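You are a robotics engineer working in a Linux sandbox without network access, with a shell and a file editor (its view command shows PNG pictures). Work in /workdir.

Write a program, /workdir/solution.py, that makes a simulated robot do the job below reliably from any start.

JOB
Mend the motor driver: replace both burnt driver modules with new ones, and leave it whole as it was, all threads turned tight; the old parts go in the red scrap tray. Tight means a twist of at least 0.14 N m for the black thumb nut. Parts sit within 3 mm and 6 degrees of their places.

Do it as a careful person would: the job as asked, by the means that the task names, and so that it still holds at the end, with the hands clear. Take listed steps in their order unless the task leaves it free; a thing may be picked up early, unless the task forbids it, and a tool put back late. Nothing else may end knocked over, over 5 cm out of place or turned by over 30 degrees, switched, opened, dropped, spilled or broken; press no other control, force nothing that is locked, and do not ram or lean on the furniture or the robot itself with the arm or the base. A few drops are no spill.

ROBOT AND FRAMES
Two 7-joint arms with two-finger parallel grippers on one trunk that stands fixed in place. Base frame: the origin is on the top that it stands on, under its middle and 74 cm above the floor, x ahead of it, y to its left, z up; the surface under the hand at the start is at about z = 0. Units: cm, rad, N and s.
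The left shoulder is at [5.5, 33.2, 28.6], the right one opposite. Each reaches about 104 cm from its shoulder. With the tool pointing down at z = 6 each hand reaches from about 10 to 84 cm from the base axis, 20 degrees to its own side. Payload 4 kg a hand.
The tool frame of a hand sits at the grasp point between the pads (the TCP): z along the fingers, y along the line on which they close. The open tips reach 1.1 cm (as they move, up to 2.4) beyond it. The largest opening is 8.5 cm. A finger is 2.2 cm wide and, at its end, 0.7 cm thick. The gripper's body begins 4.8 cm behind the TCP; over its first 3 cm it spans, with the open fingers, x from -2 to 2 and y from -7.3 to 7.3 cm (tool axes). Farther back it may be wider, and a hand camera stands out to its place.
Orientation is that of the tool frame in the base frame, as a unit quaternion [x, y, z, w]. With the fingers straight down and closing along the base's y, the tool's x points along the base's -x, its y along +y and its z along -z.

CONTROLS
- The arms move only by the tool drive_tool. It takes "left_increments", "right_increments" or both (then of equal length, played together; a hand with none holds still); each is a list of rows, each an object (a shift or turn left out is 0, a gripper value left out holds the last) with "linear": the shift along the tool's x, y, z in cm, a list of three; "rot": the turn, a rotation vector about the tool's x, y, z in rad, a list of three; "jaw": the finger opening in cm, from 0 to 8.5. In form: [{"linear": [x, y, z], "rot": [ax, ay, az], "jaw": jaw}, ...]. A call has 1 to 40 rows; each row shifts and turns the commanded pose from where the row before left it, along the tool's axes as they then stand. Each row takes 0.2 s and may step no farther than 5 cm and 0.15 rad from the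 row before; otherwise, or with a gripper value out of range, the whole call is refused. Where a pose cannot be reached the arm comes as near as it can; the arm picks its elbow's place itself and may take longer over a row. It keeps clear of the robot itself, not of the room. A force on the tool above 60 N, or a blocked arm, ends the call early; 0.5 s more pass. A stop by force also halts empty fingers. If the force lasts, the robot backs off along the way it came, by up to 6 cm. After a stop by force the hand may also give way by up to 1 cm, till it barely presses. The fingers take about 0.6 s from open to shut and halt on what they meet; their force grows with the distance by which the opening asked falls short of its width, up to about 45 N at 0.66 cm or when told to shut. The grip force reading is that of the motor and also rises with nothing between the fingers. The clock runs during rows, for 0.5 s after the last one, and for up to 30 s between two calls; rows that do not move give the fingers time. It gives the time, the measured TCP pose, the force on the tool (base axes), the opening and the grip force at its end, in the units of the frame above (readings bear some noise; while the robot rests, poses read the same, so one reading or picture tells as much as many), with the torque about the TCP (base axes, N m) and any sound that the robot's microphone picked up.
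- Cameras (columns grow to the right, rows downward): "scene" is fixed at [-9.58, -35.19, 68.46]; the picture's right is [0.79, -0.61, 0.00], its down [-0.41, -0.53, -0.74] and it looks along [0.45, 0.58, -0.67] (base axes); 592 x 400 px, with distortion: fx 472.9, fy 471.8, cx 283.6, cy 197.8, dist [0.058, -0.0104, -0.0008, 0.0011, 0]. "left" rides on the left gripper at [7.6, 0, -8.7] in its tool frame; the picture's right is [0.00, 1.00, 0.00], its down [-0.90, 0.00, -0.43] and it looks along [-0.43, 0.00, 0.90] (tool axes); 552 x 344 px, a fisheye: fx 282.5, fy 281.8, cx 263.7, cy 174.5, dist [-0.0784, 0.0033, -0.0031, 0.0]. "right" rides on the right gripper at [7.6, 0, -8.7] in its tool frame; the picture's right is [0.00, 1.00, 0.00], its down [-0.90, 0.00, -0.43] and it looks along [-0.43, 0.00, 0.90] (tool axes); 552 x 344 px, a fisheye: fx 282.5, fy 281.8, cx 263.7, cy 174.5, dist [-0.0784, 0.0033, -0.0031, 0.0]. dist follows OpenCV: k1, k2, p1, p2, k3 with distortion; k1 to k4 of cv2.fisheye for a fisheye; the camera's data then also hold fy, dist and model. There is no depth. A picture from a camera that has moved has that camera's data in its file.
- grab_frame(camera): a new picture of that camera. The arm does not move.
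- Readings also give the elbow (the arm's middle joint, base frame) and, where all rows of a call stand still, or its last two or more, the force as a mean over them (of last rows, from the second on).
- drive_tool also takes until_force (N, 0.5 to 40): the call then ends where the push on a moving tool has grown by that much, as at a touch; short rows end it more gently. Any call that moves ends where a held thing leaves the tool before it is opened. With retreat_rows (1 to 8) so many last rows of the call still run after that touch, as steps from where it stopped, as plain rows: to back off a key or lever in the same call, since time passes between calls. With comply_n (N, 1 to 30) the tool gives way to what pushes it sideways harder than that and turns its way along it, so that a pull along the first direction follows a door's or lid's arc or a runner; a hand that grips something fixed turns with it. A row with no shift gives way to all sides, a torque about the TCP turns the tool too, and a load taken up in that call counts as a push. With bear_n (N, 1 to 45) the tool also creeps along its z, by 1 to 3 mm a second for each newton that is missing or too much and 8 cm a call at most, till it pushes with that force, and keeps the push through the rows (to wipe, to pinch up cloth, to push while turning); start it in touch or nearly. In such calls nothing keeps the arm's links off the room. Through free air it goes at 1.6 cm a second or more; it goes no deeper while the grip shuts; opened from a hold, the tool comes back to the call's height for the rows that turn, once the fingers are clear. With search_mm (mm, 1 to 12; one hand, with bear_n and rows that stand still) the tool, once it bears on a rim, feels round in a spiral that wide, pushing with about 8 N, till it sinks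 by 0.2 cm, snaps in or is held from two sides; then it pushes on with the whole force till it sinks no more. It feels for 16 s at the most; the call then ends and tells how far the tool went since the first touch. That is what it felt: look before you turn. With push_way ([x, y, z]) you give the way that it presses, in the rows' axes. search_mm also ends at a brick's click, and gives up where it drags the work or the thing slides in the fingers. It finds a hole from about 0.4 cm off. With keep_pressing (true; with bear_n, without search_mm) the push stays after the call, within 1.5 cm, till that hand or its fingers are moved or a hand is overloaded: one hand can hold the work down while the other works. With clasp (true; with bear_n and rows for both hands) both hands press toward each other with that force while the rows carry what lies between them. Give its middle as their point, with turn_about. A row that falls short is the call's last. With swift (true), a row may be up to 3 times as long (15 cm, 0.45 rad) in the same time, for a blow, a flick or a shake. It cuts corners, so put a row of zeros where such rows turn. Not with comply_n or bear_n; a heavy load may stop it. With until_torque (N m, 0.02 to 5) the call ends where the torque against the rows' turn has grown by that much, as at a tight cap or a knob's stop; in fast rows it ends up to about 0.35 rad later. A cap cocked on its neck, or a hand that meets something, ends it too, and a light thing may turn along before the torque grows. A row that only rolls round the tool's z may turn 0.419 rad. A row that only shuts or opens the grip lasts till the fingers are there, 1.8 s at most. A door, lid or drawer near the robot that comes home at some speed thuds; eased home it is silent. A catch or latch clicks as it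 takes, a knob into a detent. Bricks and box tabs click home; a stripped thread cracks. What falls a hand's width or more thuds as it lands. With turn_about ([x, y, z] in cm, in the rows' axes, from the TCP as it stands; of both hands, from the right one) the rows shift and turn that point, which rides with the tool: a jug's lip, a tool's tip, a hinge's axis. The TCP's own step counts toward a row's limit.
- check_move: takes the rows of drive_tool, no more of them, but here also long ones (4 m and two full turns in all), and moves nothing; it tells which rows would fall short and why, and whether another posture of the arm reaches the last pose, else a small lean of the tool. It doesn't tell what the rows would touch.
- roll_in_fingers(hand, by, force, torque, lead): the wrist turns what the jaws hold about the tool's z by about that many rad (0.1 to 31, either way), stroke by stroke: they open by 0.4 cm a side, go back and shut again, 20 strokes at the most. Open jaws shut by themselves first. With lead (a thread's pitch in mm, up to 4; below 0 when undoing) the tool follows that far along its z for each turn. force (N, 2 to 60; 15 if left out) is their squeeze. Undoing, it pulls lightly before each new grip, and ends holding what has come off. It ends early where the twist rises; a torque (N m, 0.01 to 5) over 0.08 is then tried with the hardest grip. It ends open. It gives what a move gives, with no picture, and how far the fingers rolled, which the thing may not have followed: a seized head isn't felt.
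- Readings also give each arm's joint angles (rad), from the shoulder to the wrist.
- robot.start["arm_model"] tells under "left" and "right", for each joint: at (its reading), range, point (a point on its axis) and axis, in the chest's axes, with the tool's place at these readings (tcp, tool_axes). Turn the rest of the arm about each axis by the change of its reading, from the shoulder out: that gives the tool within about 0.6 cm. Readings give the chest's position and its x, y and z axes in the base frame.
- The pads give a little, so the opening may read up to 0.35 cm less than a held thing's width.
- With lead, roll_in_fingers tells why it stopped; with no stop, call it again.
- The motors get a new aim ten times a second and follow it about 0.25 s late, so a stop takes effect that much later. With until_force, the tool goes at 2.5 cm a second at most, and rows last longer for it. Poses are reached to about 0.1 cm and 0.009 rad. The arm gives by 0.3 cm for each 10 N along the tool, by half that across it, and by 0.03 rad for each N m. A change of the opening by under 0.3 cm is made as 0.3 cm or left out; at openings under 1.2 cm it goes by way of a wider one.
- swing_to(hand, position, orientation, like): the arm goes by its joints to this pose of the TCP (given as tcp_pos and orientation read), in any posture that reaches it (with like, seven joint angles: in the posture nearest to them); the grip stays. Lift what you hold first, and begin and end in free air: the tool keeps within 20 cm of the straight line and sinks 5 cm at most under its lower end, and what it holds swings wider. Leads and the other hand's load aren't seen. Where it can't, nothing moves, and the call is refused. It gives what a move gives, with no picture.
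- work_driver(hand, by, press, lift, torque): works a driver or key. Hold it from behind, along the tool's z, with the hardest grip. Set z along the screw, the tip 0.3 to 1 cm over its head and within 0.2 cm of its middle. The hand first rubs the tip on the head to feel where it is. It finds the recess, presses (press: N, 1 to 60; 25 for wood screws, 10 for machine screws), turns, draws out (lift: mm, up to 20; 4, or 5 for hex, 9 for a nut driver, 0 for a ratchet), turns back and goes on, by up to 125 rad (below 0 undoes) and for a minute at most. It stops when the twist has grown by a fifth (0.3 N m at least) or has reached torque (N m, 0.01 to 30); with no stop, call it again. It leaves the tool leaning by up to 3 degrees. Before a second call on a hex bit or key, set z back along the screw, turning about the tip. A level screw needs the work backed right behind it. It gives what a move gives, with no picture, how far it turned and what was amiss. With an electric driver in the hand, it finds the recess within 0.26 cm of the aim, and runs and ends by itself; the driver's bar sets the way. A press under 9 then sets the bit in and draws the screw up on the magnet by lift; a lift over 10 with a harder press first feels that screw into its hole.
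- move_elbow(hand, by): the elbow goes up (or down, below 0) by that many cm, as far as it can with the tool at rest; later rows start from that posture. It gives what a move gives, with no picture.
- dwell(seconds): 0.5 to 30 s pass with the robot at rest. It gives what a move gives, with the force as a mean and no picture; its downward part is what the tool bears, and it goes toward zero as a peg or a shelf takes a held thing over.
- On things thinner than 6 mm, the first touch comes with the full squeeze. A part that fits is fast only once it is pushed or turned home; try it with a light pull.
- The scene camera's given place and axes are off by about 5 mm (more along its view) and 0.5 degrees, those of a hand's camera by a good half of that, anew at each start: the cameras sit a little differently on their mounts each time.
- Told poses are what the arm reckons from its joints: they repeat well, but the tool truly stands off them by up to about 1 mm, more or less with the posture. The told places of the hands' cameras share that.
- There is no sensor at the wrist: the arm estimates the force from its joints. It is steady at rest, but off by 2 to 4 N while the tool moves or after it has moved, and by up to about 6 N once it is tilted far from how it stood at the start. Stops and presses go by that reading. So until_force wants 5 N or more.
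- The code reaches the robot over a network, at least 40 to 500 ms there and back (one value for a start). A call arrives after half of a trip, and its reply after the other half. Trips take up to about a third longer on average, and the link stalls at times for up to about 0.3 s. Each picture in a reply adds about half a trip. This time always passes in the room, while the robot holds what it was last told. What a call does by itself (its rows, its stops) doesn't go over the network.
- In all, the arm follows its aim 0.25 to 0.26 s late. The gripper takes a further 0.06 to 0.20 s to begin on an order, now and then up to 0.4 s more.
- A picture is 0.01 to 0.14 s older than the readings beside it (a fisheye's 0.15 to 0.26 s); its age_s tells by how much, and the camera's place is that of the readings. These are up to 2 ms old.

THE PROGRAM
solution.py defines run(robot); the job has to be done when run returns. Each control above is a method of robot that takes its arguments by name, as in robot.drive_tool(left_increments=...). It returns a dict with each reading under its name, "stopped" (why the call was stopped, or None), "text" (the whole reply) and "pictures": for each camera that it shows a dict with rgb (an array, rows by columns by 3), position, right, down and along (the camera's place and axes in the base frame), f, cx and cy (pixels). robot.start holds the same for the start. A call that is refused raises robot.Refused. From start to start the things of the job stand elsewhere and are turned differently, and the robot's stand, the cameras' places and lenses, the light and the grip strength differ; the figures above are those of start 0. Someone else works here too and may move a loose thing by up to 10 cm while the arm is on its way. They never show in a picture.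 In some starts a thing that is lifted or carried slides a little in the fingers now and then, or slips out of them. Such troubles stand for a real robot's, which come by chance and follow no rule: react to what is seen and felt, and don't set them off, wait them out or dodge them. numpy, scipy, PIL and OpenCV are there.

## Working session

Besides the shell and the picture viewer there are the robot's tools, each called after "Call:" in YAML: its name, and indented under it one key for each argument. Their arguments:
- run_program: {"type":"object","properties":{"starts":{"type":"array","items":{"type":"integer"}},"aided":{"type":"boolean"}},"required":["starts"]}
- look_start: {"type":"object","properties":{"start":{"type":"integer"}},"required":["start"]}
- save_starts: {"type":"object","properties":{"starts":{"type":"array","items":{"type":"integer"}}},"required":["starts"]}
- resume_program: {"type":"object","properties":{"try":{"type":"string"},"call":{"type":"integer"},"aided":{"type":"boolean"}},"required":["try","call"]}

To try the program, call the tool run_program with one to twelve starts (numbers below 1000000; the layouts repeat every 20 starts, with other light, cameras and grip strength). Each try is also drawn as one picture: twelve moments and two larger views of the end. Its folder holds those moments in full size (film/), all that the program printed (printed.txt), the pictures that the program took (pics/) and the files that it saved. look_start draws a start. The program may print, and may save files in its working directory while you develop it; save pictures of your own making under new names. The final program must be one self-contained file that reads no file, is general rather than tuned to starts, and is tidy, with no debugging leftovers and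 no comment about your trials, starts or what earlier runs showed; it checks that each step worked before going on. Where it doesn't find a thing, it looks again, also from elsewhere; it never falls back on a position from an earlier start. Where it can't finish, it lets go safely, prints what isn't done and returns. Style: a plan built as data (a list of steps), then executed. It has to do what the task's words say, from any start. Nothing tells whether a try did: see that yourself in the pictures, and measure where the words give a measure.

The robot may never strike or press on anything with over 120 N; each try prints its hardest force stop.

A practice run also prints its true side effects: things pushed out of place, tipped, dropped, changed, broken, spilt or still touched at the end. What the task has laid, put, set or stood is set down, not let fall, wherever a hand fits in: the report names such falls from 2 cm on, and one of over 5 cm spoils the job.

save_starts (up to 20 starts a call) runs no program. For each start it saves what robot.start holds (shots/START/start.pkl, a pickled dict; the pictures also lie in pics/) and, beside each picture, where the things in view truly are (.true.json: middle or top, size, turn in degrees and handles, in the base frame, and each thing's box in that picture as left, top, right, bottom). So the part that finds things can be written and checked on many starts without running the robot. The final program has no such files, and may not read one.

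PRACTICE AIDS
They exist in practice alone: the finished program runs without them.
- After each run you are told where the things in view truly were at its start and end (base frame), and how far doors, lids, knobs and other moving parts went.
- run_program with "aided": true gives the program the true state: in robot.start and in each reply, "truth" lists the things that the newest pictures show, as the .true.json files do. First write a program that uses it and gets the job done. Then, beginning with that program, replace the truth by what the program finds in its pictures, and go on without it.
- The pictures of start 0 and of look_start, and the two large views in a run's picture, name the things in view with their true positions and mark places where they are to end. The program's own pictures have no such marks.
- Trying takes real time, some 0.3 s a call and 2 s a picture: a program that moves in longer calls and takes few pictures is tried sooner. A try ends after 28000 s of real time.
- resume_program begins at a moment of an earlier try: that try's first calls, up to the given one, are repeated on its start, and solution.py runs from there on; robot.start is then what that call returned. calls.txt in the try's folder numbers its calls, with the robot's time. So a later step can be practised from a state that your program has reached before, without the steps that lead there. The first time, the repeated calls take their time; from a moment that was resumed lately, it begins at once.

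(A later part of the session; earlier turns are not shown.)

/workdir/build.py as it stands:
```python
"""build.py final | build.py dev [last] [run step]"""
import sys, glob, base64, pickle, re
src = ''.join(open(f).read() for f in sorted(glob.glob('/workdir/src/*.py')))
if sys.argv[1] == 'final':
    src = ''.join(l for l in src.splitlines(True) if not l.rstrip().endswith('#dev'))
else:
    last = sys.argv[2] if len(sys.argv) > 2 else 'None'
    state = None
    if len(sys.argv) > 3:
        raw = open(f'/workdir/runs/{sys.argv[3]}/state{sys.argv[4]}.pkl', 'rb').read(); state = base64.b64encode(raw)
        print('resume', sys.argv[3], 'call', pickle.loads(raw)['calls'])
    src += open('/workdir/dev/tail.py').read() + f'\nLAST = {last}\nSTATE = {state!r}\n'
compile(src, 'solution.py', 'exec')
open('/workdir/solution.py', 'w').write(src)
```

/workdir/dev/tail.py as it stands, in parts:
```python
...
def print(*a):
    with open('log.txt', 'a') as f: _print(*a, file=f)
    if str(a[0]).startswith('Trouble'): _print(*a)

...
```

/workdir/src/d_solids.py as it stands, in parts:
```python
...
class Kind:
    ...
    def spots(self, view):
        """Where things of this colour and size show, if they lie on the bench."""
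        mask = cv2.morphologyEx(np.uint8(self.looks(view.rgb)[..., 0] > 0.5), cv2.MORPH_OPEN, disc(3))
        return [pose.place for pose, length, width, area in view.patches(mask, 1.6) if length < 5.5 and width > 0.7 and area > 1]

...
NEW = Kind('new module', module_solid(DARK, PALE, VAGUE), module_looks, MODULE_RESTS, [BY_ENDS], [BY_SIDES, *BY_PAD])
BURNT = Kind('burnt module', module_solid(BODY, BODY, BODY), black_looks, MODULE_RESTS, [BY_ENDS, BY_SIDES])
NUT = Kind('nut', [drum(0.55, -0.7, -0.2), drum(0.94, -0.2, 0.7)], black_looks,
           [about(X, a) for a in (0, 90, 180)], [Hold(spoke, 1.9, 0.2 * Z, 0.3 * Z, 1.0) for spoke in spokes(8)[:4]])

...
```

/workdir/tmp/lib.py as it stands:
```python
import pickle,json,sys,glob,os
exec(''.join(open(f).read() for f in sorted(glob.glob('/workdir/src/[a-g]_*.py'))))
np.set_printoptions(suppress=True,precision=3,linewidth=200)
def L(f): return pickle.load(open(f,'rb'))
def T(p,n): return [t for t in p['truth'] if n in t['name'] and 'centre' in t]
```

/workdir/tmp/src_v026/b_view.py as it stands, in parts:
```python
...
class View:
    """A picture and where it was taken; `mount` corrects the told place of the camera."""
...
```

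View /workdir/tmp/m.png

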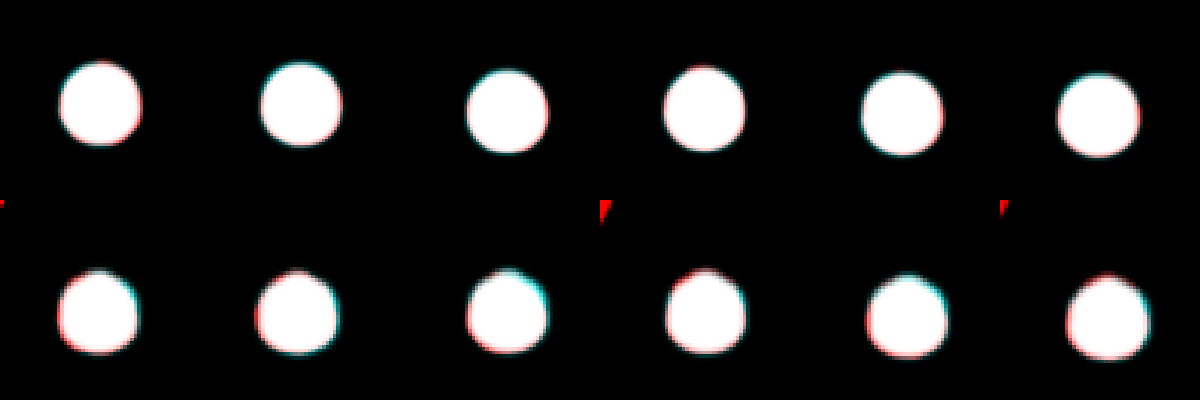

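```bash
cd /workdir && sed -i 's/\[drum(0.55, -0.7, -0.2), drum(0.94, -0.2, 0.7)\]/[drum(0.5, -0.7, 0), drum(0.93, 0, 0.62)]/; s/Hold(spoke, 1.9, 0.2 \* Z, 0.3 \* Z, 1.0)/Hold(spoke, 1.9, 0.3 * Z, 0.3 * Z, 1.0)/' src/d_solids.py && OMP_NUM_THREADS=1 python3 tmp/t22.py NUT 026_start3 026_start2 | cut -c1-160 && python3 build.py dev && cp -r src tmp/src_v027
```

```text
runs/026_start3/p047.pkl n=5,5 [-0.028 -0.031  0.374] [-0.036 -0.039  0.013] low 1.21 tilt 0/0 yaw -128 wrong 0.015 1.4s
runs/026_start3/p077.pkl n=6,6 [-0.126 -0.049  0.306] [-0.08  -0.049  0.04 ] low 1.24 tilt 0/0 yaw 180 wrong 0.017 1.5s
runs/026_start3/p358.pkl n=4,8 [-0.073 -0.085  0.389] [-0.05  -0.079  0.111] low 1.31 tilt 0/0 yaw -142 wrong 0.015 1.5s
runs/026_start3/p371.pkl n=6,7 [-0.075 -0.065  0.353] [-0.056 -0.058  0.042] low 1.24 tilt 0/0 yaw 166 wrong 0.013 1.5s
runs/026_start3/p453.pkl n=7,3 [-0.102 -0.007  0.274] [-0.031 -0.033  0.006] low 1.21 tilt 0/0 yaw -143 wrong 0.012 1.6s
runs/026_start3/p466.pkl n=8,5 [-0.049 -0.018  0.324] [-0.029 -0.015  0.037] low 1.24 tilt 0/0 yaw -151 wrong 0.016 1.6s
runs/026_start3/p479.pkl n=9,5 [-0.094 -0.014  0.296] [-0.033 -0.019  0.034] low 1.23 tilt 0/0 yaw 174 wrong 0.013 1.4s
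runs/026_start3/p492.pkl n=6,3 [-0.035 -0.035  0.347] [-0.011 -0.015  0.052] low 1.25 tilt 0/0 yaw -178 wrong 0.016 1.3s
runs/026_start2/p044.pkl n=11,8 [-0.203  0.075  0.365] [-0.167  0.12   0.056] low 1.26 tilt 0/0 yaw -161 wrong 0.015 1.4s
runs/026_start2/p074.pkl n=6,14 [-0.213  0.094  0.321] [-0.145  0.043  0.091] low 1.29 tilt 0/0 yaw -159 wrong 0.011 1.2s
runs/026_start2/p150.pkl n=8,14 [-0.166  0.075  0.334] [-0.119  0.032  0.104] low 1.30 tilt 0/0 yaw -135 wrong 0.011 1.3s
runs/026_start2/p228.pkl n=9,15 [-0.06   0.029  0.44 ] [-0.101  0.026  0.114] low 1.31 tilt 0/0 yaw -160 wrong 0.011 1.3s
runs/026_start2/p297.pkl n=9,14 [-0.186  0.078  0.329] [-0.106  0.028  0.117] low 1.32 tilt 0/0 yaw -148 wrong 0.010 1.2s
```

Call:
run_program:
  starts: [0,16,9,1,14,15,12,2]
  aided: true

```text
start 0: the program ran to its end; ended at 1452 s after 594 calls; force stops 0; side effects: none; picture: runs/027_start0/film.png
truly, at the start (base frame, cm): heat sink middle [33.5, 17.0, 4.5], turned -90.0 degrees; fan block middle [33.5, 17.0, 6.0], turned -90.0 degrees; yellow fan guard middle [33.5, 17.0, 7.1], turned -90.0 degrees; red driver module middle [28.7, -0.7, 1.8], turned 178.0 degrees; red driver module middle [25.3, -12.8, 0.8], turned 86.0 degrees; black thumb nut middle [33.5, 24.8, 8.2], turned -90.0 degrees; black thumb nut middle [33.5, 9.2, 8.2], turned -90.0 degrees; red scrap tray top [37.0, -1.5, 1.4], turned -90.0 degrees; red scrap tray middle [37.0, -1.5, 2.1], turned -90.0 degrees; driver leaflet middle [59.4, 12.9, 13.3], turned -90.0 degrees; repair fixture board middle [33.5, 19.0, 1.0], turned -90.0 degrees; driver chassis middle [33.5, 17.0, 4.6], turned -90.0 degrees; yellow cloth middle [32.7, -25.8, 2.3], its own corners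 [[42.0, -24.8, 0.1], [38.1, -31.1, 0.1], [27.2, -29.9, 0.1], [29.7, -16.2, 1.0]], 22% lying open
truly, at the end (base frame, cm): heat sink middle [42.9, 19.0, 4.0], turned -90.0 degrees; fan block middle [42.8, 19.1, 2.5], turned -90.0 degrees; yellow fan guard middle [42.8, 19.0, 1.5], turned -90.0 degrees; red driver module middle [33.6, 21.4, 2.8], turned -90.0 degrees; red driver module middle [28.5, 2.8, 1.8], turned -178.0 degrees; red driver module middle [33.6, 15.5, 2.8], turned -90.0 degrees; red driver module middle [33.6, 18.4, 2.8], turned -89.0 degrees; black thumb nut middle [36.4, 32.0, 1.9], turned 0.0 degrees; black thumb nut middle [40.4, 32.0, 1.9], turned -179.0 degrees; burnt driver module middle [36.9, -3.6, 2.2], turned 90.0 degrees; burnt driver module middle [36.8, 0.8, 2.2], turned 90.0 degrees; red scrap tray top [37.0, -1.5, 1.4], turned -90.0 degrees; servo box middle [23.5, -51.0, 1.7], turned -87.0 degrees; repair fixture board middle [33.5, 19.0, 1.0], turned -90.0 degrees; driver chassis middle [33.6, 16.9, 4.6], turned -90.0 degrees; screen box middle [29.5, -68.0, 1.5], turned -87.0 degrees
truly, parts that move: brown carton left top flap turns from 90 (shut) to 0 (open) degrees: 0 at the start, 0 to 0 on the way, 0 at the end; brown carton front top flap turns from 90 (shut) to 0 (open) degrees: 0 at the start, 0 to 0 on the way, 0 at the end; brown carton left wall turns from 90 (shut) to 0 (open) degrees: 2 at the start, 2 to 2 on the way, 2 at the end
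Trouble with "fit the first new module": the fingers met something
Trouble with "fit the first new module": the new module is no longer where it was
Trouble with "fit the second new module": the new module was not found
Trouble with "fit the second new module": the new module was not found
Trouble with "fit the second new module": the new module was not found
Trouble with "fit the second new module": the new module was not found
FAILED 12 fit the second new module

start 16: the program ran to its end; ended at 1501 s after 558 calls; force stops 0; side effects: none; picture: runs/027_start16/film.png
truly, at the start (base frame, cm): heat sink middle [33.5, 12.0, 4.5], turned -90.0 degrees; fan block middle [33.5, 12.0, 6.0], turned -90.0 degrees; yellow fan guard middle [33.5, 12.0, 7.1], turned -90.0 degrees; red driver module middle [21.6, -5.3, 1.8], turned 178.0 degrees; red driver module middle [21.7, -17.4, 0.8], turned -106.0 degrees; black thumb nut middle [33.5, 19.8, 8.2], turned -90.0 degrees; black thumb nut middle [33.5, 4.2, 8.2], turned -90.0 degrees; red scrap tray top [37.0, -6.5, 1.4], turned -90.0 degrees; red scrap tray middle [37.0, -6.5, 2.1], turned -90.0 degrees; yellow cloth middle [32.7, -30.8, 2.3], its own corners [[42.0, -29.8, 0.1], [38.1, -36.1, 0.1], [27.2, -34.9, 0.1], [29.7, -21.2, 1.0]], 22% lying open; driver chassis middle [33.5, 12.0, 4.6], turned -90.0 degrees; repair fixture board middle [33.5, 14.0, 1.0], turned -90.0 degrees; driver leaflet middle [59.7, 7.5, 13.3], turned -86.0 degrees
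truly, at the end (base frame, cm): heat sink middle [33.5, 12.0, 4.5], turned -91.0 degrees; fan block middle [33.5, 12.0, 6.0], turned -91.0 degrees; yellow fan guard middle [33.5, 12.0, 7.1], turned -91.0 degrees; black thumb nut middle [33.6, 19.8, 8.2], turned 68.0 degrees; black thumb nut middle [33.4, 4.2, 8.2], turned 78.0 degrees; burnt driver module middle [37.1, -8.6, 2.2], turned 90.0 degrees; burnt driver module middle [37.1, -4.6, 2.2], turned 89.0 degrees; red scrap tray top [37.1, -6.5, 1.4], turned -90.0 degrees; driver chassis middle [33.5, 12.0, 4.6], turned -91.0 degrees; repair fixture board middle [33.5, 14.0, 1.0], turned -90.0 degrees; servo box middle [23.5, -56.0, 1.7], turned -87.0 degrees; yellow cloth middle [32.7, -30.8, 2.3], its own corners [[42.0, -29.8, 0.1], [38.1, -36.1, 0.1], [27.2, -34.9, 0.1], [29.7, -21.2, 1.0]], 22% lying open; logger box middle [7.5, -56.0, 2.0], turned -87.0 degrees; screen box middle [29.5, -73.0, 1.5], turned -87.0 degrees; red scrap tray middle [37.1, -6.5, 2.1], turned -90.0 degrees; brown carton left top flap middle [19.5, -72.0, 0.8], turned to 0.0 degrees (shut 90.0, open 0.0)
truly, parts that move: brown carton left top flap turns from 90 (shut) to 0 (open) degrees: 0 at the start, 0 to 0 on the way, 0 at the end
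Trouble with "fit the second new module": the new module is no longer where it was
ALL DONE

start 9: the program ran to its end; ended at 1188 s after 494 calls; force stops 0; side effects: none; picture: runs/027_start9/film.png
truly, at the start (base frame, cm): heat sink middle [28.5, 2.0, 4.5], turned -90.0 degrees; fan block middle [28.5, 2.0, 6.0], turned -90.0 degrees; yellow fan guard middle [28.5, 2.0, 7.1], turned -90.0 degrees; red driver module middle [13.3, -15.0, 0.8], turned -76.0 degrees; red driver module middle [14.6, -22.2, 0.8], turned -39.0 degrees; black thumb nut middle [28.5, 9.8, 8.2], turned -90.0 degrees; black thumb nut middle [28.5, -5.8, 8.2], turned -90.0 degrees; red scrap tray top [32.0, -16.5, 1.4], turned -90.0 degrees; driver leaflet middle [54.7, -1.8, 13.3], turned -89.0 degrees; driver chassis middle [28.5, 2.0, 4.6], turned -90.0 degrees; repair fixture board middle [28.5, 4.0, 1.0], turned -90.0 degrees; red scrap tray middle [32.0, -16.5, 2.1], turned -90.0 degrees; yellow cloth middle [27.7, -40.8, 2.3], its own corners [[37.1, -39.8, 0.1], [33.1, -46.1, 0.1], [22.2, -44.9, 0.1], [24.7, -31.2, 1.0]], 22% lying open
truly, at the end (base frame, cm): heat sink middle [28.6, 2.0, 4.5], turned -91.0 degrees; fan block middle [28.6, 2.1, 6.0], turned -90.0 degrees; yellow fan guard middle [28.5, 2.1, 7.1], turned -90.0 degrees; black thumb nut middle [28.6, 9.8, 8.2], turned 120.0 degrees; black thumb nut middle [28.4, -5.8, 8.2], turned 78.0 degrees; burnt driver module middle [31.9, -18.7, 2.2], turned 89.0 degrees; burnt driver module middle [32.2, -14.1, 2.2], turned 90.0 degrees; red scrap tray top [32.0, -16.5, 1.4], turned -90.0 degrees; driver chassis middle [28.5, 2.0, 4.6], turned -91.0 degrees; repair fixture board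 middle [28.5, 4.0, 1.0], turned -90.0 degrees; yellow cloth middle [27.7, -40.8, 2.3], its own corners [[37.1, -39.8, 0.1], [33.1, -46.1, 0.1], [22.2, -44.9, 0.1], [24.7, -31.2, 1.0]], 22% lying open; servo box middle [18.5, -66.0, 1.7], turned -87.0 degrees; red scrap tray middle [32.0, -16.5, 2.1], turned -90.0 degrees; driver leaflet middle [54.7, -1.8, 13.3], turned -89.0 degrees; logger box middle [2.5, -66.0, 2.0], turned -87.0 degrees; carton leaflet middle [49.4, -80.0, 13.3], turned -90.0 degrees
ALL DONE

start 1: the program ran to its end; ended at 1347 s after 490 calls; force stops 0; side effects: none; picture: runs/027_start1/film.png
truly, at the start (base frame, cm): heat sink middle [28.5, 7.0, 4.5], turned -90.0 degrees; fan block middle [28.5, 7.0, 6.0], turned -90.0 degrees; yellow fan guard middle [28.5, 7.0, 7.1], turned -90.0 degrees; red driver module middle [14.4, -5.5, 0.8], turned 45.0 degrees; red driver module middle [13.4, -12.8, 0.8], turned 147.0 degrees; black thumb nut middle [28.5, 14.8, 8.2], turned -90.0 degrees; black thumb nut middle [28.5, -0.8, 8.2], turned -90.0 degrees; red scrap tray top [30.8, -12.6, 1.4], turned -61.0 degrees; driver leaflet middle [52.8, 9.6, 13.3], turned -93.0 degrees; red scrap tray middle [30.8, -12.6, 2.1], turned -61.0 degrees; yellow cloth middle [27.7, -35.8, 2.3], its own corners [[37.0, -34.8, 0.1], [33.1, -41.1, 0.1], [22.2, -39.9, 0.1], [24.7, -26.2, 1.0]], 22% lying open; driver chassis middle [28.5, 7.0, 4.6], turned -90.0 degrees; repair fixture board middle [28.5, 9.0, 1.0], turned -90.0 degrees
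truly, at the end (base frame, cm): heat sink middle [28.6, 7.1, 4.5], turned -91.0 degrees; fan block middle [28.6, 7.1, 6.0], turned -91.0 degrees; yellow fan guard middle [28.5, 7.0, 7.1], turned -90.0 degrees; black thumb nut middle [28.6, 14.9, 8.2], turned 83.0 degrees; black thumb nut middle [28.4, -0.7, 8.2], turned 116.0 degrees; burnt driver module middle [31.8, -14.4, 2.2], turned 118.0 degrees; burnt driver module middle [30.2, -10.7, 2.2], turned -61.0 degrees; red scrap tray top [30.8, -12.6, 1.4], turned -61.0 degrees; driver chassis middle [28.5, 7.1, 4.6], turned -91.0 degrees; repair fixture board middle [28.5, 9.0, 1.0], turned -90.0 degrees; yellow cloth middle [27.7, -35.8, 2.3], its own corners [[37.0, -34.8, 0.1], [33.1, -41.1, 0.1], [22.2, -39.9, 0.1], [24.7, -26.2, 1.0]], 22% lying open; servo box middle [18.5, -61.0, 1.7], turned -87.0 degrees; driver leaflet middle [52.8, 9.6, 13.3], turned -93.0 degrees; red scrap tray middle [30.8, -12.6, 2.1], turned -61.0 degrees; carton leaflet middle [49.4, -75.0, 13.3], turned -90.0 degrees; screen box middle [24.5, -78.0, 1.5], turned -87.0 degrees
ALL DONE

start 14: the program ran to its end; ended at 1220 s after 483 calls; force stops 0; side effects: none; picture: runs/027_start14/film.png
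truly, at the start (base frame, cm): heat sink middle [28.5, 17.0, 4.5], turned -90.0 degrees; fan block middle [28.5, 17.0, 6.0], turned -90.0 degrees; yellow fan guard middle [28.5, 17.0, 7.1], turned -90.0 degrees; red driver module middle [14.8, 8.8, 0.8], turned 160.0 degrees; red driver module middle [13.8, -6.9, 0.8], turned 26.0 degrees; black thumb nut middle [28.5, 24.8, 8.2], turned -90.0 degrees; black thumb nut middle [28.5, 9.2, 8.2], turned -90.0 degrees; red scrap tray top [32.0, -1.5, 1.4], turned -90.0 degrees; red scrap tray middle [32.0, -1.5, 2.1], turned -90.0 degrees; driver leaflet middle [55.9, 10.4, 13.3], turned -93.0 degrees; driver chassis middle [28.5, 17.0, 4.6], turned -90.0 degrees; repair fixture board middle [28.5, 19.0, 1.0], turned -90.0 degrees; yellow cloth middle [27.7, -25.8, 2.3], its own corners [[37.0, -24.8, 0.1], [33.1, -31.1, 0.1], [22.2, -29.9, 0.1], [24.7, -16.2, 1.0]], 22% lying open
truly, at the end (base frame, cm): heat sink middle [28.5, 17.0, 4.5], turned -90.0 degrees; fan block middle [28.5, 17.0, 6.0], turned -90.0 degrees; yellow fan guard middle [28.5, 17.0, 7.1], turned -90.0 degrees; black thumb nut middle [28.5, 24.8, 8.2], turned 62.0 degrees; black thumb nut middle [28.4, 9.2, 8.2], turned 129.0 degrees; burnt driver module middle [31.9, -3.4, 2.2], turned 89.0 degrees; burnt driver module middle [32.0, 0.5, 2.2], turned 90.0 degrees; red scrap tray top [32.0, -1.5, 1.4], turned -90.0 degrees; driver chassis middle [28.4, 17.0, 4.6], turned -90.0 degrees; repair fixture board middle [28.5, 19.0, 1.0], turned -90.0 degrees; servo box middle [18.5, -51.0, 1.7], turned -87.0 degrees; screen box middle [24.5, -68.0, 1.5], turned -87.0 degrees; carton leaflet middle [49.4, -65.0, 13.3], turned -90.0 degrees; brown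 carton left top flap middle [14.5, -67.0, 0.8], turned to 0.0 degrees (shut 90.0, open 0.0); yellow cloth middle [27.7, -25.8, 2.3], its own corners [[37.0, -24.8, 0.1], [33.1, -31.1, 0.1], [22.2, -29.9, 0.1], [24.7, -16.2, 1.0]], 22% lying open; red scrap tray middle [32.0, -1.5, 2.1], turned -90.0 degrees
truly, parts that move: brown carton front top flap turns from 90 (shut) to 0 (open) degrees: 0 at the start, 0 to 0 on the way, 0 at the end; brown carton left top flap turns from 90 (shut) to 0 (open) degrees: 0 at the start, 0 to 0 on the way, 0 at the end
ALL DONE

start 15: the program ran to its end; ended at 1209 s after 455 calls; force stops 0; side effects: none; picture: runs/027_start15/film.png
truly, at the start (base frame, cm): heat sink middle [28.5, 12.0, 4.5], turned -90.0 degrees; fan block middle [28.5, 12.0, 6.0], turned -90.0 degrees; yellow fan guard middle [28.5, 12.0, 7.1], turned -90.0 degrees; red driver module middle [18.3, 0.1, 1.8], turned 0.0 degrees; red driver module middle [11.8, -10.4, 0.8], turned 131.0 degrees; black thumb nut middle [28.5, 19.8, 8.2], turned -90.0 degrees; black thumb nut middle [28.5, 4.2, 8.2], turned -90.0 degrees; red scrap tray top [32.0, -6.5, 1.4], turned -90.0 degrees; driver leaflet middle [55.6, 14.7, 13.3], turned -91.0 degrees; red scrap tray middle [32.0, -6.5, 2.1], turned -90.0 degrees; repair fixture board middle [28.5, 14.0, 1.0], turned -90.0 degrees; driver chassis middle [28.5, 12.0, 4.6], turned -90.0 degrees; yellow cloth middle [27.7, -30.8, 2.3], its own corners [[37.0, -29.8, 0.1], [33.1, -36.1, 0.1], [22.2, -34.9, 0.1], [24.7, -21.2, 1.0]], 22% lying open
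truly, at the end (base frame, cm): heat sink middle [28.6, 12.0, 4.5], turned -90.0 degrees; fan block middle [28.5, 12.1, 6.0], turned -90.0 degrees; yellow fan guard middle [28.5, 12.0, 7.1], turned -90.0 degrees; black thumb nut middle [28.5, 19.8, 8.2], turned 80.0 degrees; black thumb nut middle [28.6, 4.2, 8.2], turned 137.0 degrees; burnt driver module middle [32.0, -8.5, 2.2], turned 90.0 degrees; burnt driver module middle [32.1, -4.5, 2.2], turned 89.0 degrees; red scrap tray top [32.0, -6.5, 1.4], turned -90.0 degrees; driver chassis middle [28.5, 12.0, 4.6], turned -90.0 degrees; repair fixture board middle [28.5, 14.0, 1.0], turned -90.0 degrees; servo box middle [18.5, -56.0, 1.7], turned -87.0 degrees; yellow cloth middle [27.7, -30.8, 2.3], its own corners [[37.0, -29.8, 0.1], [33.1, -36.1, 0.1], [22.2, -34.9, 0.1], [24.7, -21.2, 1.0]], 22% lying open; carton leaflet middle [49.4, -70.0, 13.3], turned -90.0 degrees; screen box middle [24.5, -73.0, 1.5], turned -87.0 degrees; driver leaflet middle [55.6, 14.7, 13.3], turned -91.0 degrees; red scrap tray middle [32.0, -6.5, 2.1], turned -90.0 degrees
truly, parts that move: brown carton left top flap turns from 90 (shut) to 0 (open) degrees: 0 at the start, 0 to 0 on the way, 0 at the end
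ALL DONE

start 12: the program ran to its end; ended at 1309 s after 485 calls; force stops 0; side effects: none; picture: runs/027_start12/film.png
truly, at the start (base frame, cm): heat sink middle [33.5, 12.0, 4.5], turned -90.0 degrees; fan block middle [33.5, 12.0, 6.0], turned -90.0 degrees; yellow fan guard middle [33.5, 12.0, 7.1], turned -90.0 degrees; red driver module middle [21.7, -1.6, 1.8], turned -90.0 degrees; red driver module middle [20.2, -10.8, 0.8], turned 87.0 degrees; black thumb nut middle [33.5, 19.8, 8.2], turned -90.0 degrees; black thumb nut middle [33.5, 4.2, 8.2], turned -90.0 degrees; red scrap tray top [37.0, -6.5, 1.4], turned -90.0 degrees; red scrap tray middle [37.0, -6.5, 2.1], turned -90.0 degrees; driver leaflet middle [57.6, 10.4, 13.3], turned -92.0 degrees; repair fixture board middle [33.5, 14.0, 1.0], turned -90.0 degrees; driver chassis middle [33.5, 12.0, 4.6], turned -90.0 degrees; yellow cloth middle [32.7, -30.8, 2.3], its own corners [[42.0, -29.8, 0.1], [38.1, -36.1, 0.1], [27.2, -34.9, 0.1], [29.7, -21.2, 1.0]], 22% lying open
truly, at the end (base frame, cm): heat sink middle [33.5, 12.0, 4.5], turned -91.0 degrees; fan block middle [33.4, 12.0, 6.0], turned -91.0 degrees; yellow fan guard middle [33.5, 12.0, 7.1], turned -91.0 degrees; black thumb nut middle [33.6, 19.8, 8.2], turned 131.0 degrees; black thumb nut middle [33.4, 4.2, 8.2], turned 124.0 degrees; burnt driver module middle [36.9, -8.4, 2.2], turned 89.0 degrees; burnt driver module middle [36.9, -4.5, 2.2], turned 90.0 degrees; red scrap tray top [37.0, -6.5, 1.4], turned -90.0 degrees; driver chassis middle [33.5, 12.0, 4.6], turned -91.0 degrees; repair fixture board middle [33.5, 14.0, 1.0], turned -90.0 degrees; servo box middle [23.5, -56.0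, 1.7], turned -87.0 degrees; yellow cloth middle [32.7, -30.8, 2.3], its own corners [[42.0, -29.8, 0.1], [38.1, -36.1, 0.1], [27.2, -34.9, 0.1], [29.7, -21.2, 1.0]], 22% lying open; driver leaflet middle [57.6, 10.4, 13.3], turned -92.0 degrees; logger box middle [7.5, -56.0, 2.0], turned -87.0 degrees; screen box middle [29.5, -73.0, 1.5], turned -87.0 degrees; red scrap tray middle [37.0, -6.5, 2.1], turned -90.0 degrees
truly, parts that move: brown carton left top flap turns from 90 (shut) to 0 (open) degrees: 0 at the start, 0 to 0 on the way, 0 at the end
ALL DONE

start 2: the program ran to its end; ended at 1383 s after 470 calls; force stops 0; side effects: none; picture: runs/027_start2/film.png
truly, at the start (base frame, cm): heat sink middle [33.5, 7.0, 4.5], turned -90.0 degrees; fan block middle [33.5, 7.0, 6.0], turned -90.0 degrees; yellow fan guard middle [33.5, 7.0, 7.1], turned -90.0 degrees; red driver module middle [29.2, -6.6, 1.8], turned 137.0 degrees; red driver module middle [24.4, -12.1, 1.8], turned 139.0 degrees; black thumb nut middle [33.5, 14.8, 8.2], turned -90.0 degrees; black thumb nut middle [33.5, -0.8, 8.2], turned -90.0 degrees; red scrap tray top [37.0, -11.5, 1.4], turned -90.0 degrees; red scrap tray middle [37.0, -11.5, 2.1], turned -90.0 degrees; yellow cloth middle [32.7, -35.8, 2.3], its own corners [[42.0, -34.8, 0.1], [38.1, -41.1, 0.1], [27.2, -39.9, 0.1], [29.7, -26.2, 1.0]], 22% lying open; driver chassis middle [33.5, 7.0, 4.6], turned -90.0 degrees; driver leaflet middle [58.7, 11.2, 13.3], turned -89.0 degrees; repair fixture board middle [33.5, 9.0, 1.0], turned -90.0 degrees
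truly, at the end (base frame, cm): heat sink middle [33.5, 7.1, 4.5], turned -90.0 degrees; fan block middle [33.5, 7.1, 6.0], turned -90.0 degrees; yellow fan guard middle [33.4, 7.1, 7.1], turned -90.0 degrees; black thumb nut middle [33.5, 14.9, 8.2], turned 83.0 degrees; black thumb nut middle [33.4, -0.7, 8.2], turned 78.0 degrees; burnt driver module middle [37.0, -13.3, 2.2], turned 90.0 degrees; burnt driver module middle [37.0, -9.0, 2.2], turned 90.0 degrees; red scrap tray top [37.0, -11.5, 1.4], turned -90.0 degrees; driver chassis middle [33.4, 7.1, 4.6], turned -90.0 degrees; repair fixture board middle [33.5, 9.0, 1.0], turned -90.0 degrees; servo box middle [23.5, -61.0, 1.7], turned -87.0 degrees; yellow cloth middle [32.7, -35.8, 2.3], its own corners [[42.0, -34.8, 0.1], [38.1, -41.1, 0.1], [27.2, -39.9, 0.1], [29.7, -26.2, 1.0]], 22% lying open; driver leaflet middle [58.7, 11.2, 13.3], turned -89.0 degrees; red scrap tray middle [37.0, -11.5, 2.1], turned -90.0 degrees; logger box middle [7.5, -61.0, 2.0], turned -87.0 degrees; screen box middle [29.5, -78.0, 1.5], turned -87.0 degrees
truly, parts that move: brown carton left top flap turns from 90 (shut) to 0 (open) degrees: 0 at the start, 0 to 0 on the way, 0 at the end
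ALL DONE
```

```bash
cd /workdir && grep -v '^   [0-9]' runs/027_start0/log.txt | cut -c1-170 | sed -n '/== 10/,$p' | head -70; grep -v '^   [0-9]' runs/027_start16/log.txt | cut -c1-170 | sed -n '/== 12/,$p' | grep -v option
```

```text
== 10 fit the first new module (after call 176)
site [33.512 17.03   0.   ] 1.1570873418972352 0.08083625948273095
in socket [-0.339 -1.143 -1.3  ] -0.5154116614228194 3.476828968131198
new module [28.711 -0.716  2.121] [28.692 -0.705  2.114] 178.48156096043522 0.0 1.033845687555854 0.06639601113343536
  grip [0.   0.   1.45] 0.9963419059057379
again [28.671 -0.722  2.08 ] 178.5684124830861 0.06766640813086612
Trouble with "fit the first new module": the fingers met something
site [33.516 17.022  0.   ] 1.1813398141635805 0.06279746148867345
in socket [-0.178 -0.687 -0.678] 0.6879793373303879 3.4786029729111982
new module [35.591 20.055  8.306] [35.81  20.05   8.339] -58.595324621948436 41.999999999958014 7.335194734334285 1.2411850365882997
new module [ 24.506 -12.78    0.594] [ 25.304 -12.872   0.529] 86.27481490092663 179.99999999981998 -0.02073873830596218 0.07049105153552467
  option 2.1 179.99999999981998 (0, 0) [0.  0.  1.9] 0.460727193908138
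  option 2.1 -179.99999999981998 (0, 0) [0.  0.  1.9] 0.35157937520418925
  option 2.8 -180.0 (0, 0) [0.  0.  1.9] 0.45549883310331096
  option 2.8 -180.0 (0, 0) [0.  0.  1.9] 0.36725595266274746
again [ 25.317 -12.857   0.55 ] 86.35761562252843 0.1033686237708654
new module [24.519 10.684  2.506] [24.149  9.98   1.541] 0.4363686869079937 179.99999999981998 0.991067003758694 0.05184373801870995
  option 2.1 179.99999999981998 (-42, 60) [ 0.3  -0.    2.45] -0.16872332509237725
  option 2.1 -179.99999999981998 (0, 0) [0.  0.  1.9] 0.40924803365111495
  option 2.8 -180.0 (0, 0) [0.  0.  1.9] 0.29523042797279364
  option 2.8 -180.0 (0, 0) [0.  0.  1.9] 0.46993719830007513
again [24.146 10.104  1.55 ] -0.2116644509396285 0.2205706315909667
new module [24.142  9.337  2.066] [24.187  9.346  2.   ] -179.38388347310573 41.99999999995801 0.9963107999075915 0.14051118146589156
  option 2.1 41.99999999995801 (0, np.float64(41.99999999995801)) [-0.45  0.    1.65] 0.4702015365676253
  option 2.1 -41.999999999958014 (0, np.float64(-41.999999999958014)) [0.45 0.   1.65] 0.49518858434506324
  option 1.26 41.99999999995801 (0, np.float64(41.99999999995801)) [-0.086 -0.     2.494] 0.20818258193573336
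  option 1.26 -41.999999999958014 (0, np.float64(-41.999999999958014)) [0.086 0.    2.494] 0.23905694643841113
again [24.182  9.376  2.003] -179.69466122355698 0.6401115694035883
Trouble with "fit the first new module": the new module is no longer where it was
site [33.521 17.023  0.   ] 1.1873707842437093 0.0673852327644443
in socket [-0.322 -1.212 -1.3  ] 0.5721261972783779 3.3511117005568063
new module [24.159  9.326  2.124] [24.166  9.348  1.995] -179.0341136535621 41.99999999995801 0.9917491682955066 0.1558264477479713
  option 2.1 41.99999999995801 (0, np.float64(41.99999999995801)) [-0.45  0.    1.65] 0.46974991407070954
  option 2.1 -41.99999999995801 (0, np.float64(-41.99999999995801)) [ 0.45 -0.    1.65] 0.495537237618299
  option 1.26 41.99999999995801 (0, np.float64(41.99999999995801)) [-0.086 -0.     2.494] 0.20771824255047905
  option 1.26 -41.99999999995801 (0, np.float64(-41.99999999995801)) [0.086 0.    2.494] 0.2393942352584706
again [24.181  9.346  2.003] -179.13736845613022 0.5647455052617348
new module [24.209  9.868  2.236] [24.201  9.846  2.153] -179.6207593542382 0.0 1.073082554306934 0.07271568828373705
  grip [0.   0.   1.45] 0.9992990523902433
again [24.143  9.801  2.08 ] -179.80355766840592 0.06950756967743546
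depth [ 0.181 -0.203  0.38 ]
site [33.607 16.907  0.   ] 0.1968305262591572 0.06533168653304124
in socket [0.041 0.068 0.672] 1.0788829694940236 0.06414945111838495
pressed [-0.102  1.563  5.99 ] 0.03000000000000025 snap
site [33.568 16.921  0.   ] 0.3342985678015872 0.06304420442486741
== 11 scrap the second burnt module (after call 345)
site [33.573 16.919  0.   ] 0.33307396866579475 0.06318092270919946
tray [36.73 -1.28  2.9 ] 0.0 11.3 9.200000000000001
tray [36.97  -1.516  2.9  ] 0.0 11.200000000000001 9.200000000000001
scrap 10.57
== 12 fit the second new module (after call 389)
site [33.626 16.905  0.   ] 0.7212556769241296 0.07224087380330514
in socket [ 0.985 -1.237 -1.3  ] 0.9541100742897967 6.3404591819725535
new module [34.925 18.7    6.045] [34.885 18.723  5.892] -86.96961963571978 0.0 4.812372845740129 0.9115601058092097
new module [35.919 16.751  8.175] [35.863 16.85   7.93 ] -125.39142444747607 0.0 6.849995930900131 1.3273594862927414
new module [34.927 16.195  6.   ] [34.893 16.261  5.874] -92.90024020597812 0.0 4.7940429590405635 0.8902001500930621
new module [34.697 19.178  6.151] [34.649 19.24   5.976] -93.91916962424708 0.0 4.89566548712866 0.9021673135108232
Trouble with "fit the second new module": the new module was not found
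site [33.601 16.904  0.   ] 0.5999965372684671 0.06641900422681324
in socket [ 0.984 -1.206 -1.268] 0.7132877278123639 5.328373728218761
new module [34.83  19.189  6.184] [34.794 19.193  6.066] -84.93112133303357 0.0 4.9857697584216965 0.9384014701238651
new module [35.082 18.564  6.224] [34.993 18.636  5.992] -85.64713449698299 0.0 4.912276651862101 0.9286479321279922
new module [36.061 16.703  8.263] [36.01  16.807  8.026] -125.89939042738435 0.0 6.945873209581967 1.3598586463430582
new module [35.035 16.174  6.127] [35.029 16.18   6.017] -84.85251855862172 0.0 4.936500929187334 0.9331857244732209
new module [34.654 18.606  6.193] [34.601 18.668  5.953] -93.95794025209659 0.0 4.872856992057638 0.9278923021196652
new module [34.645 16.178  6.113] [34.618 16.211  5.96 ] -94.1337486406163 0.0 4.880304216549343 0.9043448593711462
new module [35.413 16.707  8.263] [35.382 16.796  8.015] -125.23461486692209 0.0 6.935493418493234 1.3341672634493968
Trouble with "fit the second new module": the new module was not found
site [33.607 16.921  0.   ] 0.5733339690608859 0.06728321907911351
in socket [ 0.981 -1.227 -1.3  ] -0.3092902723876692 7.247204314023581
== 12 fit the second new module (after call 260)
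site [33.736 11.879  0.   ] 0.41943795418169966 0.07375969270019818
in socket [ 0.708 -0.991 -1.289] 0.9471239772851666 6.337051685596258
new module [ 21.84  -17.503   0.547] [ 21.849 -17.537   0.512] 73.66105867215022 179.99999999981998 -0.037962771545515195 0.06864792161932029
again [ 21.846 -17.532   0.55 ] 73.4141819209334 1025.366918617849
Trouble with "fit the second new module": the new module is no longer where it was
site [33.735 11.917  0.   ] 0.4445333868154267 0.07623943114601421
in socket [ 0.991 -1.337 -1.3  ] 0.23973346722650982 5.52204184944732
new module [35.183 14.115  6.308] [35.138 14.146  6.163] -86.14015437186782 0.0 5.082892811702764 0.9176221090903747
new module [ 14.357 -12.989   0.574] [ 14.347 -13.049   0.502] 76.06356343111948 179.99999999981998 -0.048277446793667966 0.08309800645232027
again [ 14.352 -13.039   0.55 ] 76.50725028743828 0.12237780708080402
new module [24.     4.163  0.356] [24.365  4.935  1.381] 1.2360947015167172 179.99999999981998 0.831229305396974 0.07631067368363575
again [24.393  5.016  1.55 ] -0.08353647732669595 0.24335474195658355
new module [24.47   4.125  2.419] [24.362  4.554  1.987] 0.531560367476174 41.999999999958014 0.9838147315299639 0.1586996324151965
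again [24.348  4.572  2.003] 0.6787609073535507 0.3279740341211896
new module [24.356  4.878  2.068] [24.377  4.928  2.098] 0.08832703589096855 0.0 1.0180013157664773 0.07109003750575942
  grip [0.   0.   1.45] 0.997565154450054
again [24.327  4.892  2.08 ] -0.08651916828841495 0.08869272083040626
depth [-0.31  -0.057  0.47 ]
site [33.594 11.929  0.   ] 0.009220105282578769 0.07340631847256775
in socket [-0.026 -0.001  0.603] 0.6433665642400301 0.053602598817248735
pressed [ 0.055 -4.549  6.01 ] 0.04999999999999982 snap
site [33.582 11.942  0.   ] 0.0330481869865757 0.0718527019608996
== 13 put on the heat sink (after call 399)
heat sink [43.002 13.953  4.818] 0.04232608019770781 0.0 0.9826589595375722
in hand [0.  0.  0.6] [-0.008 -0.019  0.699] -0.0705800616929924 0.16208130496294998 0.884393063583815
plate down [0. 0. 0.] -0.03907500608089176
heat sink [33.65  11.9    5.404] -0.04051251812671855 0.0 0.9884393063583815
== 14 put on the fan block (after call 416)
fan block [43.093 13.928  3.058] 0.2489426320591354 0.0 1.0
in hand [0.  0.  1.2] [-0.026 -0.05   1.581] 0.12901493862238356 0.11460871341409226 1.0
plate down [0. 0. 0.] -0.08128583816900203
fan block [33.635 11.872  6.543] 0.12515022935153564 0.0 1.0
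== 15 put on the fan guard (after call 433)
fan guard [43.01  13.905  1.888] -0.235734701927812 0.0 1.0
in hand [0.  0.  1.5] [-0.063 -0.06   1.637] 0.10012274187746681 0.11452780387293657 0.9883720930232558
plate down [0. 0. 0.] 0.0026040197033321277
fan guard [33.624 11.879  7.478] 0.07557387911779814 0.0 0.9922480620155039
== 16 screw on the left nut (after call 450)
nut [36.561 26.957  2.106] [36.617 26.94   1.869] -6.6505879952453855 0.0 1.1693254161909952 0.018884691662306483
  grip [0.   0.   1.75] 0.9030869515302673
again [36.588 26.902  1.9  ] 11.370014605704458 0.1318804361470918
guard [33.656 11.944  7.5  ] 0.17200957631994598 0.9377777777777778
nut down [0. 0. 0.] 8.69
  twist 0.22 1.88
  twist 0.2 1.92
  twist 0.23 1.92
  twist 0.34 1.92
  twist 0.32 1.92
  twist 0.15 1.92
  twist 0.35 1.92
nut top 0.11000000000000298
== 17 screw on the right nut (after call 502)
nut [40.663 26.936  2.222] [40.607 26.955  1.876] 22.598186018504865 0.0 1.1763093894903665 0.01998558692742565
  grip [0.   0.   1.75] 0.9037039670648538
again [40.597 26.921  1.9  ] 35.615180314457575 0.12347598949245049
guard [33.595 12.031  7.5  ] -0.36760569650726305 0.8844444444444445
nut down [0. 0. 0.] 8.68
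  twist 0.08 1.92
  twist 0.25 1.92
  twist 0.18 1.92
  twist 0.24 1.92
  twist 0.26 1.92
  twist 0.03 1.92
  twist 0.17 1.92
  twist 0.31 1.96
  twist 0.5 1.96
  twist 0.44 2.0
nut top 0.11000000000000298
== 18 withdraw (after call 555)
ALL DONE
```

View /workdir/runs/027_start16/film.png

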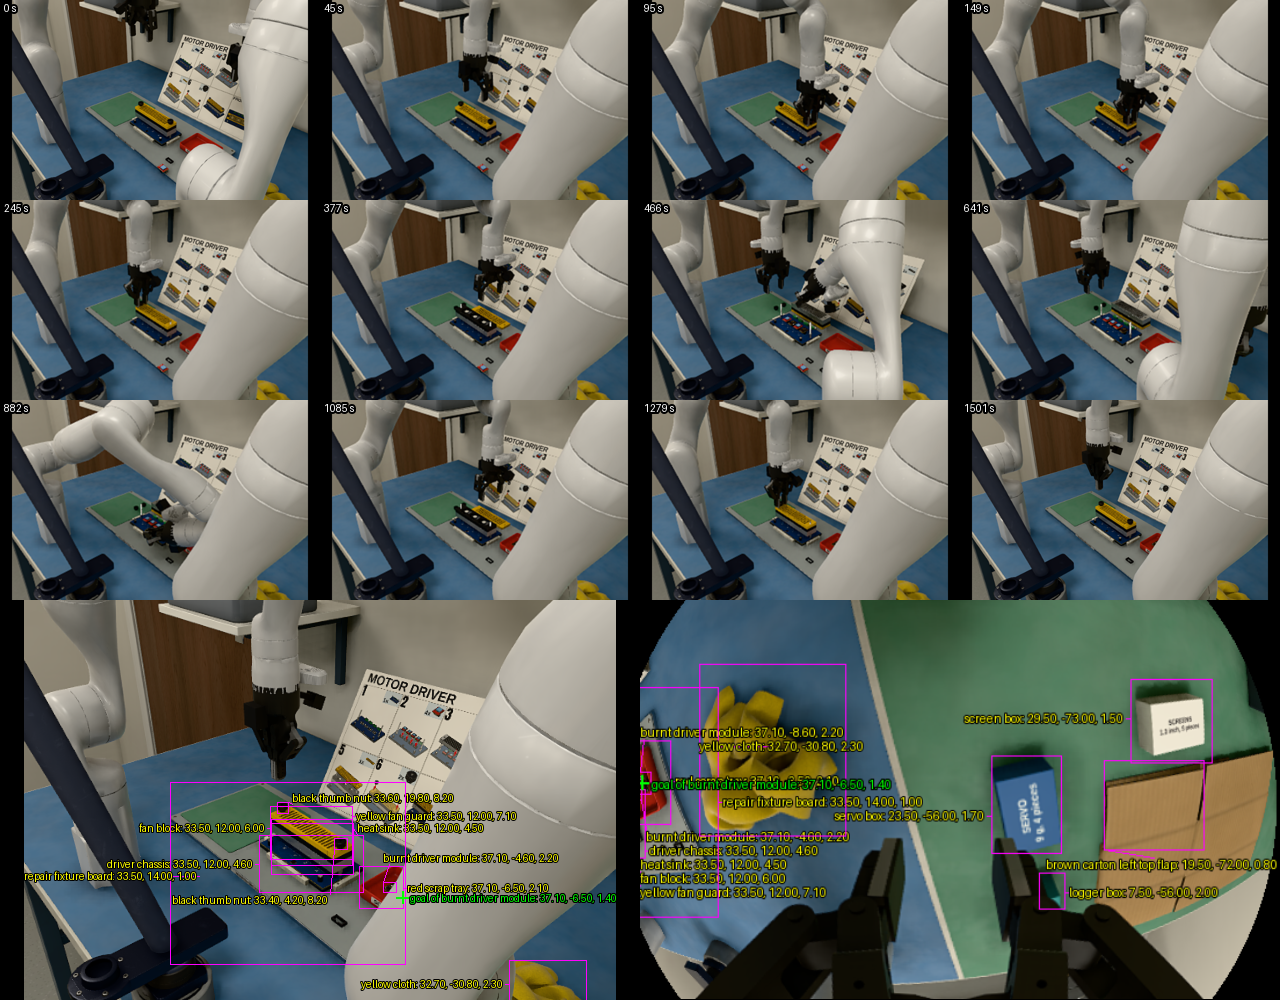

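```bash
cd /workdir && sed -n '/^again \[28.671/,/^new module \[ 24.506/p' runs/027_start0/log.txt | cut -c1-220 | head -50; cat > tmp/t25.py <<'E'
exec(open('tmp/lib.py').read())
import re
run=sys.argv[1]; lo,hi=int(sys.argv[2]),int(sys.argv[3])
for n in range(lo,hi):
    f=f'runs/{run}/p{n:03d}.pkl'
    if os.path.exists(f):
        p=L(f); v=View(p,p['mount'])
        print(n,p['tcp'],[(t['centre'],t['yaw'],t['tilt']) for t in T(p,'red driver') if t['centre'][2]<2.5],[s[:2].round(1).tolist() for s in NEW.spots(v)])
E
python3 tmp/t25.py 027_start0 190 230
```

```text
again [28.671 -0.722  2.08 ] 178.5684124830861 0.06766640813086612
   199 l drive 1 rows {'jaw': 3.5999999999999996}  -> [28.71, -0.7, 8.04] F [-0.3, -1.1, 0.9] w 3.56 q7 -0.44 el [10.  9. 63.] t 587.7   
   200 l drive 1 rows   -> [28.7, -0.69, 5.66] F [0.2, -0.5, 1.8] w 3.56 q7 -0.41 el [12.  8. 62.] t 588.8   
   201 l drive 5 rows  {'until_force': 12} -> [28.69, -0.81, 4.25] F [-0.8, -1.2, 3.1] w 3.56 q7 -0.39 el [12.  7. 61.] t 590.8   stopped in row 5 (left hand): the force on the tool changed by as much as was asked; the c
Trouble with "fit the first new module": the fingers met something
   202 l drive 1 rows   -> [28.71, -0.78, 4.25] F [-0.8, -1.3, 2.8] w 3.56 q7 -0.39 el [12.  7. 61.] t 591.9   
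   203 l drive 3 rows   -> [28.71, -0.69, 13.0] F [0.2, -0.4, -1.2] w 3.56 q7 -0.53 el [ 9. 12. 65.] t 593.4   
   204 r drive 1 rows   -> [30.04, -49.99, 19.03] F [0.5, 2.7, 1.0] w 0.0 q7 0.01 el [  5. -45.  69.] t 594.4   
   205 r swing   -> [30.04, -49.99, 19.03] F [0.7, 2.6, 0.7] w 0.0 q7 0.01 el [  5. -45.  69.] t 595.5   
   206 l swing   -> [30.09, 8.2, 12.57] F [0.7, -0.7, -1.0] w 3.56 q7 -0.32 el [10. 16. 67.] t 597.3   
   207 l swing   -> [31.5, 16.99, 12.09] F [-0.2, -1.4, -0.9] w 3.56 q7 -0.03 el [12. 18. 68.] t 599.2   
   208 picture left
site [33.516 17.022  0.   ] 1.1813398141635805 0.06279746148867345
in socket [-0.178 -0.687 -0.678] 0.6879793373303879 3.4786029729111982
   209 l drive 1 rows {'jaw': 8.5}  -> [31.5, 16.98, 12.08] F [-0.4, -1.3, -1.0] w 8.53 q7 -0.04 el [12. 18. 68.] t 601.7   
   210 l swing   -> [30.05, 8.19, 11.85] F [-0.5, 0.3, -0.6] w 8.53 q7 -0.28 el [10. 14. 66.] t 603.5   
   211 l swing   -> [28.66, -0.76, 11.59] F [0.7, 0.6, 0.0] w 8.53 q7 -0.50 el [ 9. 11. 64.] t 605.2   
   212 picture left
   213 l swing   -> [31.65, 5.63, 11.61] F [-0.2, -1.6, 0.3] w 8.53 q7 -1.46 el [11. 13. 65.] t 610.0   
   214 picture left
   215 l swing   -> [25.92, -2.16, 18.04] F [0.9, -0.4, -0.9] w 8.53 q7 -0.71 el [ 6. 15. 67.] t 614.3   
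   216 picture left
   217 l swing   -> [28.34, 6.26, 15.85] F [-0.4, -0.7, 0.5] w 8.53 q7 -0.51 el [ 8. 18. 68.] t 617.0   
   218 l swing   -> [30.83, 14.67, 13.7] F [0.0, -1.7, 0.4] w 8.53 q7 -0.19 el [10. 19. 68.] t 618.9   
   219 l swing   -> [33.38, 23.01, 11.55] F [0.2, -0.9, -0.8] w 8.53 q7 0.27 el [14. 19. 67.] t 621.3   
   220 picture left
   221 l swing   -> [36.36, 16.7, 11.59] F [0.1, 0.4, -0.4] w 8.53 q7 1.12 el [16. 18. 66.] t 625.9   
   222 picture left
   223 l swing   -> [33.45, 16.76, 11.58] F [1.9, 0.5, -0.5] w 8.53 q7 0.01 el [14. 17. 67.] t 631.2   
   224 picture left
   225 l swing   -> [36.4, 23.13, 11.58] F [-0.1, -1.3, -0.9] w 8.53 q7 -0.89 el [17. 19. 67.] t 636.0   
   226 picture left
new module [35.591 20.055  8.306] [35.81  20.05   8.339] -58.595324621948436 41.999999999958014 7.335194734334285 1.2411850365882997
   227 l swing   -> [32.28, 12.87, 11.57] F [0.0, -1.2, -0.8] w 8.53 q7 -0.72 el [12. 16. 67.] t 640.9   
   228 l swing   -> [28.31, 2.63, 11.55] F [0.8, -0.2, -0.1] w 8.53 q7 -0.47 el [ 9. 13. 65.] t 642.6   
   229 picture left
   230 l swing   -> [31.33, 8.96, 11.59] F [-0.1, -1.6, 0.0] w 8.53 q7 -1.36 el [11. 15. 66.] t 647.4   
   231 picture left
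   232 l swing   -> [28.08, -1.73, 11.61] F [0.8, -1.2, 0.0] w 8.53 q7 -1.13 el [ 9. 11. 64.] t 650.2   
   233 l swing   -> [24.81, -12.36, 11.6] F [0.0, 0.2, -0.4] w 8.53 q7 -0.84 el [ 8.  7. 61.] t 652.1   
   234 picture left
   235 l swing   -> [27.81, -5.95, 11.65] F [0.7, -1.2, -0.4] w 8.53 q7 -1.76 el [ 9.  9. 63.] t 657.0   
   236 picture left
new module [ 24.506 -12.78    0.594] [ 25.304 -12.872   0.529] 86.27481490092663 179.99999999981998 -0.02073873830596218 0.07049105153552467
192 [28.55 -0.65 11.61] [([28.7, -0.7, 1.8], 178.0, 0), ([25.3, -12.8, 0.8], 86.0, 180)] [[34.1, 23.4], [32.2, 23.5], [33.3, 17.0], [28.5, -0.7], [24.9, -12.0], [26.7, -12.2]]
194 [31.52  5.72 11.62] [([28.7, -0.7, 1.8], 178.0, 0), ([25.3, -12.8, 0.8], 86.0, 180)] [[33.4, 15.8], [28.5, -1.1], [25.0, -11.4], [26.6, -11.5]]
198 [28.73 -0.69  8.  ] [([28.7, -0.7, 1.8], 178.0, 0), ([25.3, -12.8, 0.8], 86.0, 180)] [[32.0, 23.8], [33.2, 17.4], [28.4, -0.7], [26.8, -12.1]]
208 [31.5  16.99 12.09] [([28.5, 2.8, 1.8], -178.0, 42), ([25.3, -12.8, 0.8], 86.0, 180)] [[32.9, 21.9], [33.0, 15.4], [25.1, -11.1], [26.8, -11.3]]
212 [28.66 -0.76 11.59] [([28.5, 2.8, 1.8], -178.0, 42), ([25.3, -12.8, 0.8], 86.0, 180)] [[33.1, 23.5], [33.2, 17.0], [28.2, 2.6], [24.9, -12.1], [26.7, -12.3]]
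214 [31.65  5.63 11.61] [([28.5, 2.8, 1.8], -178.0, 42), ([25.3, -12.8, 0.8], 86.0, 180)] [[33.4, 15.8], [25.8, -11.5]]
216 [25.92 -2.16 18.04] [([28.5, 2.8, 1.8], -178.0, 42), ([25.3, -12.8, 0.8], 86.0, 180)] [[33.4, 23.0], [33.5, 16.8], [28.4, 2.6], [24.9, -12.3], [26.5, -12.4]]
220 [33.38 23.01 11.55] [([28.5, 2.8, 1.8], -178.0, 42), ([25.3, -12.8, 0.8], 86.0, 180)] [[32.7, 21.4], [32.8, 14.9], [25.2, -10.7], [27.0, -10.9]]
222 [36.36 16.7  11.59] [([28.5, 2.8, 1.8], -178.0, 42), ([25.3, -12.8, 0.8], 86.0, 180)] [[33.0, 22.5], [33.0, 16.0], [28.3, 2.7]]
224 [33.45 16.76 11.58] [([28.5, 2.8, 1.8], -178.0, 42), ([25.3, -12.8, 0.8], 86.0, 180)] [[32.8, 21.9], [32.8, 15.4], [25.2, -11.0], [27.1, -11.3]]
226 [36.4  23.13 11.58] [([28.5, 2.8, 1.8], -178.0, 42), ([25.3, -12.8, 0.8], 86.0, 180)] [[32.8, 20.8], [60.2, 17.1], [33.0, 14.2]]
229 [28.31  2.63 11.55] [([28.5, 2.8, 1.8], -178.0, 42), ([25.3, -12.8, 0.8], 86.0, 180)] [[33.1, 23.2], [33.3, 16.7], [28.4, 2.9], [24.9, -11.9], [26.7, -12.1]]
```

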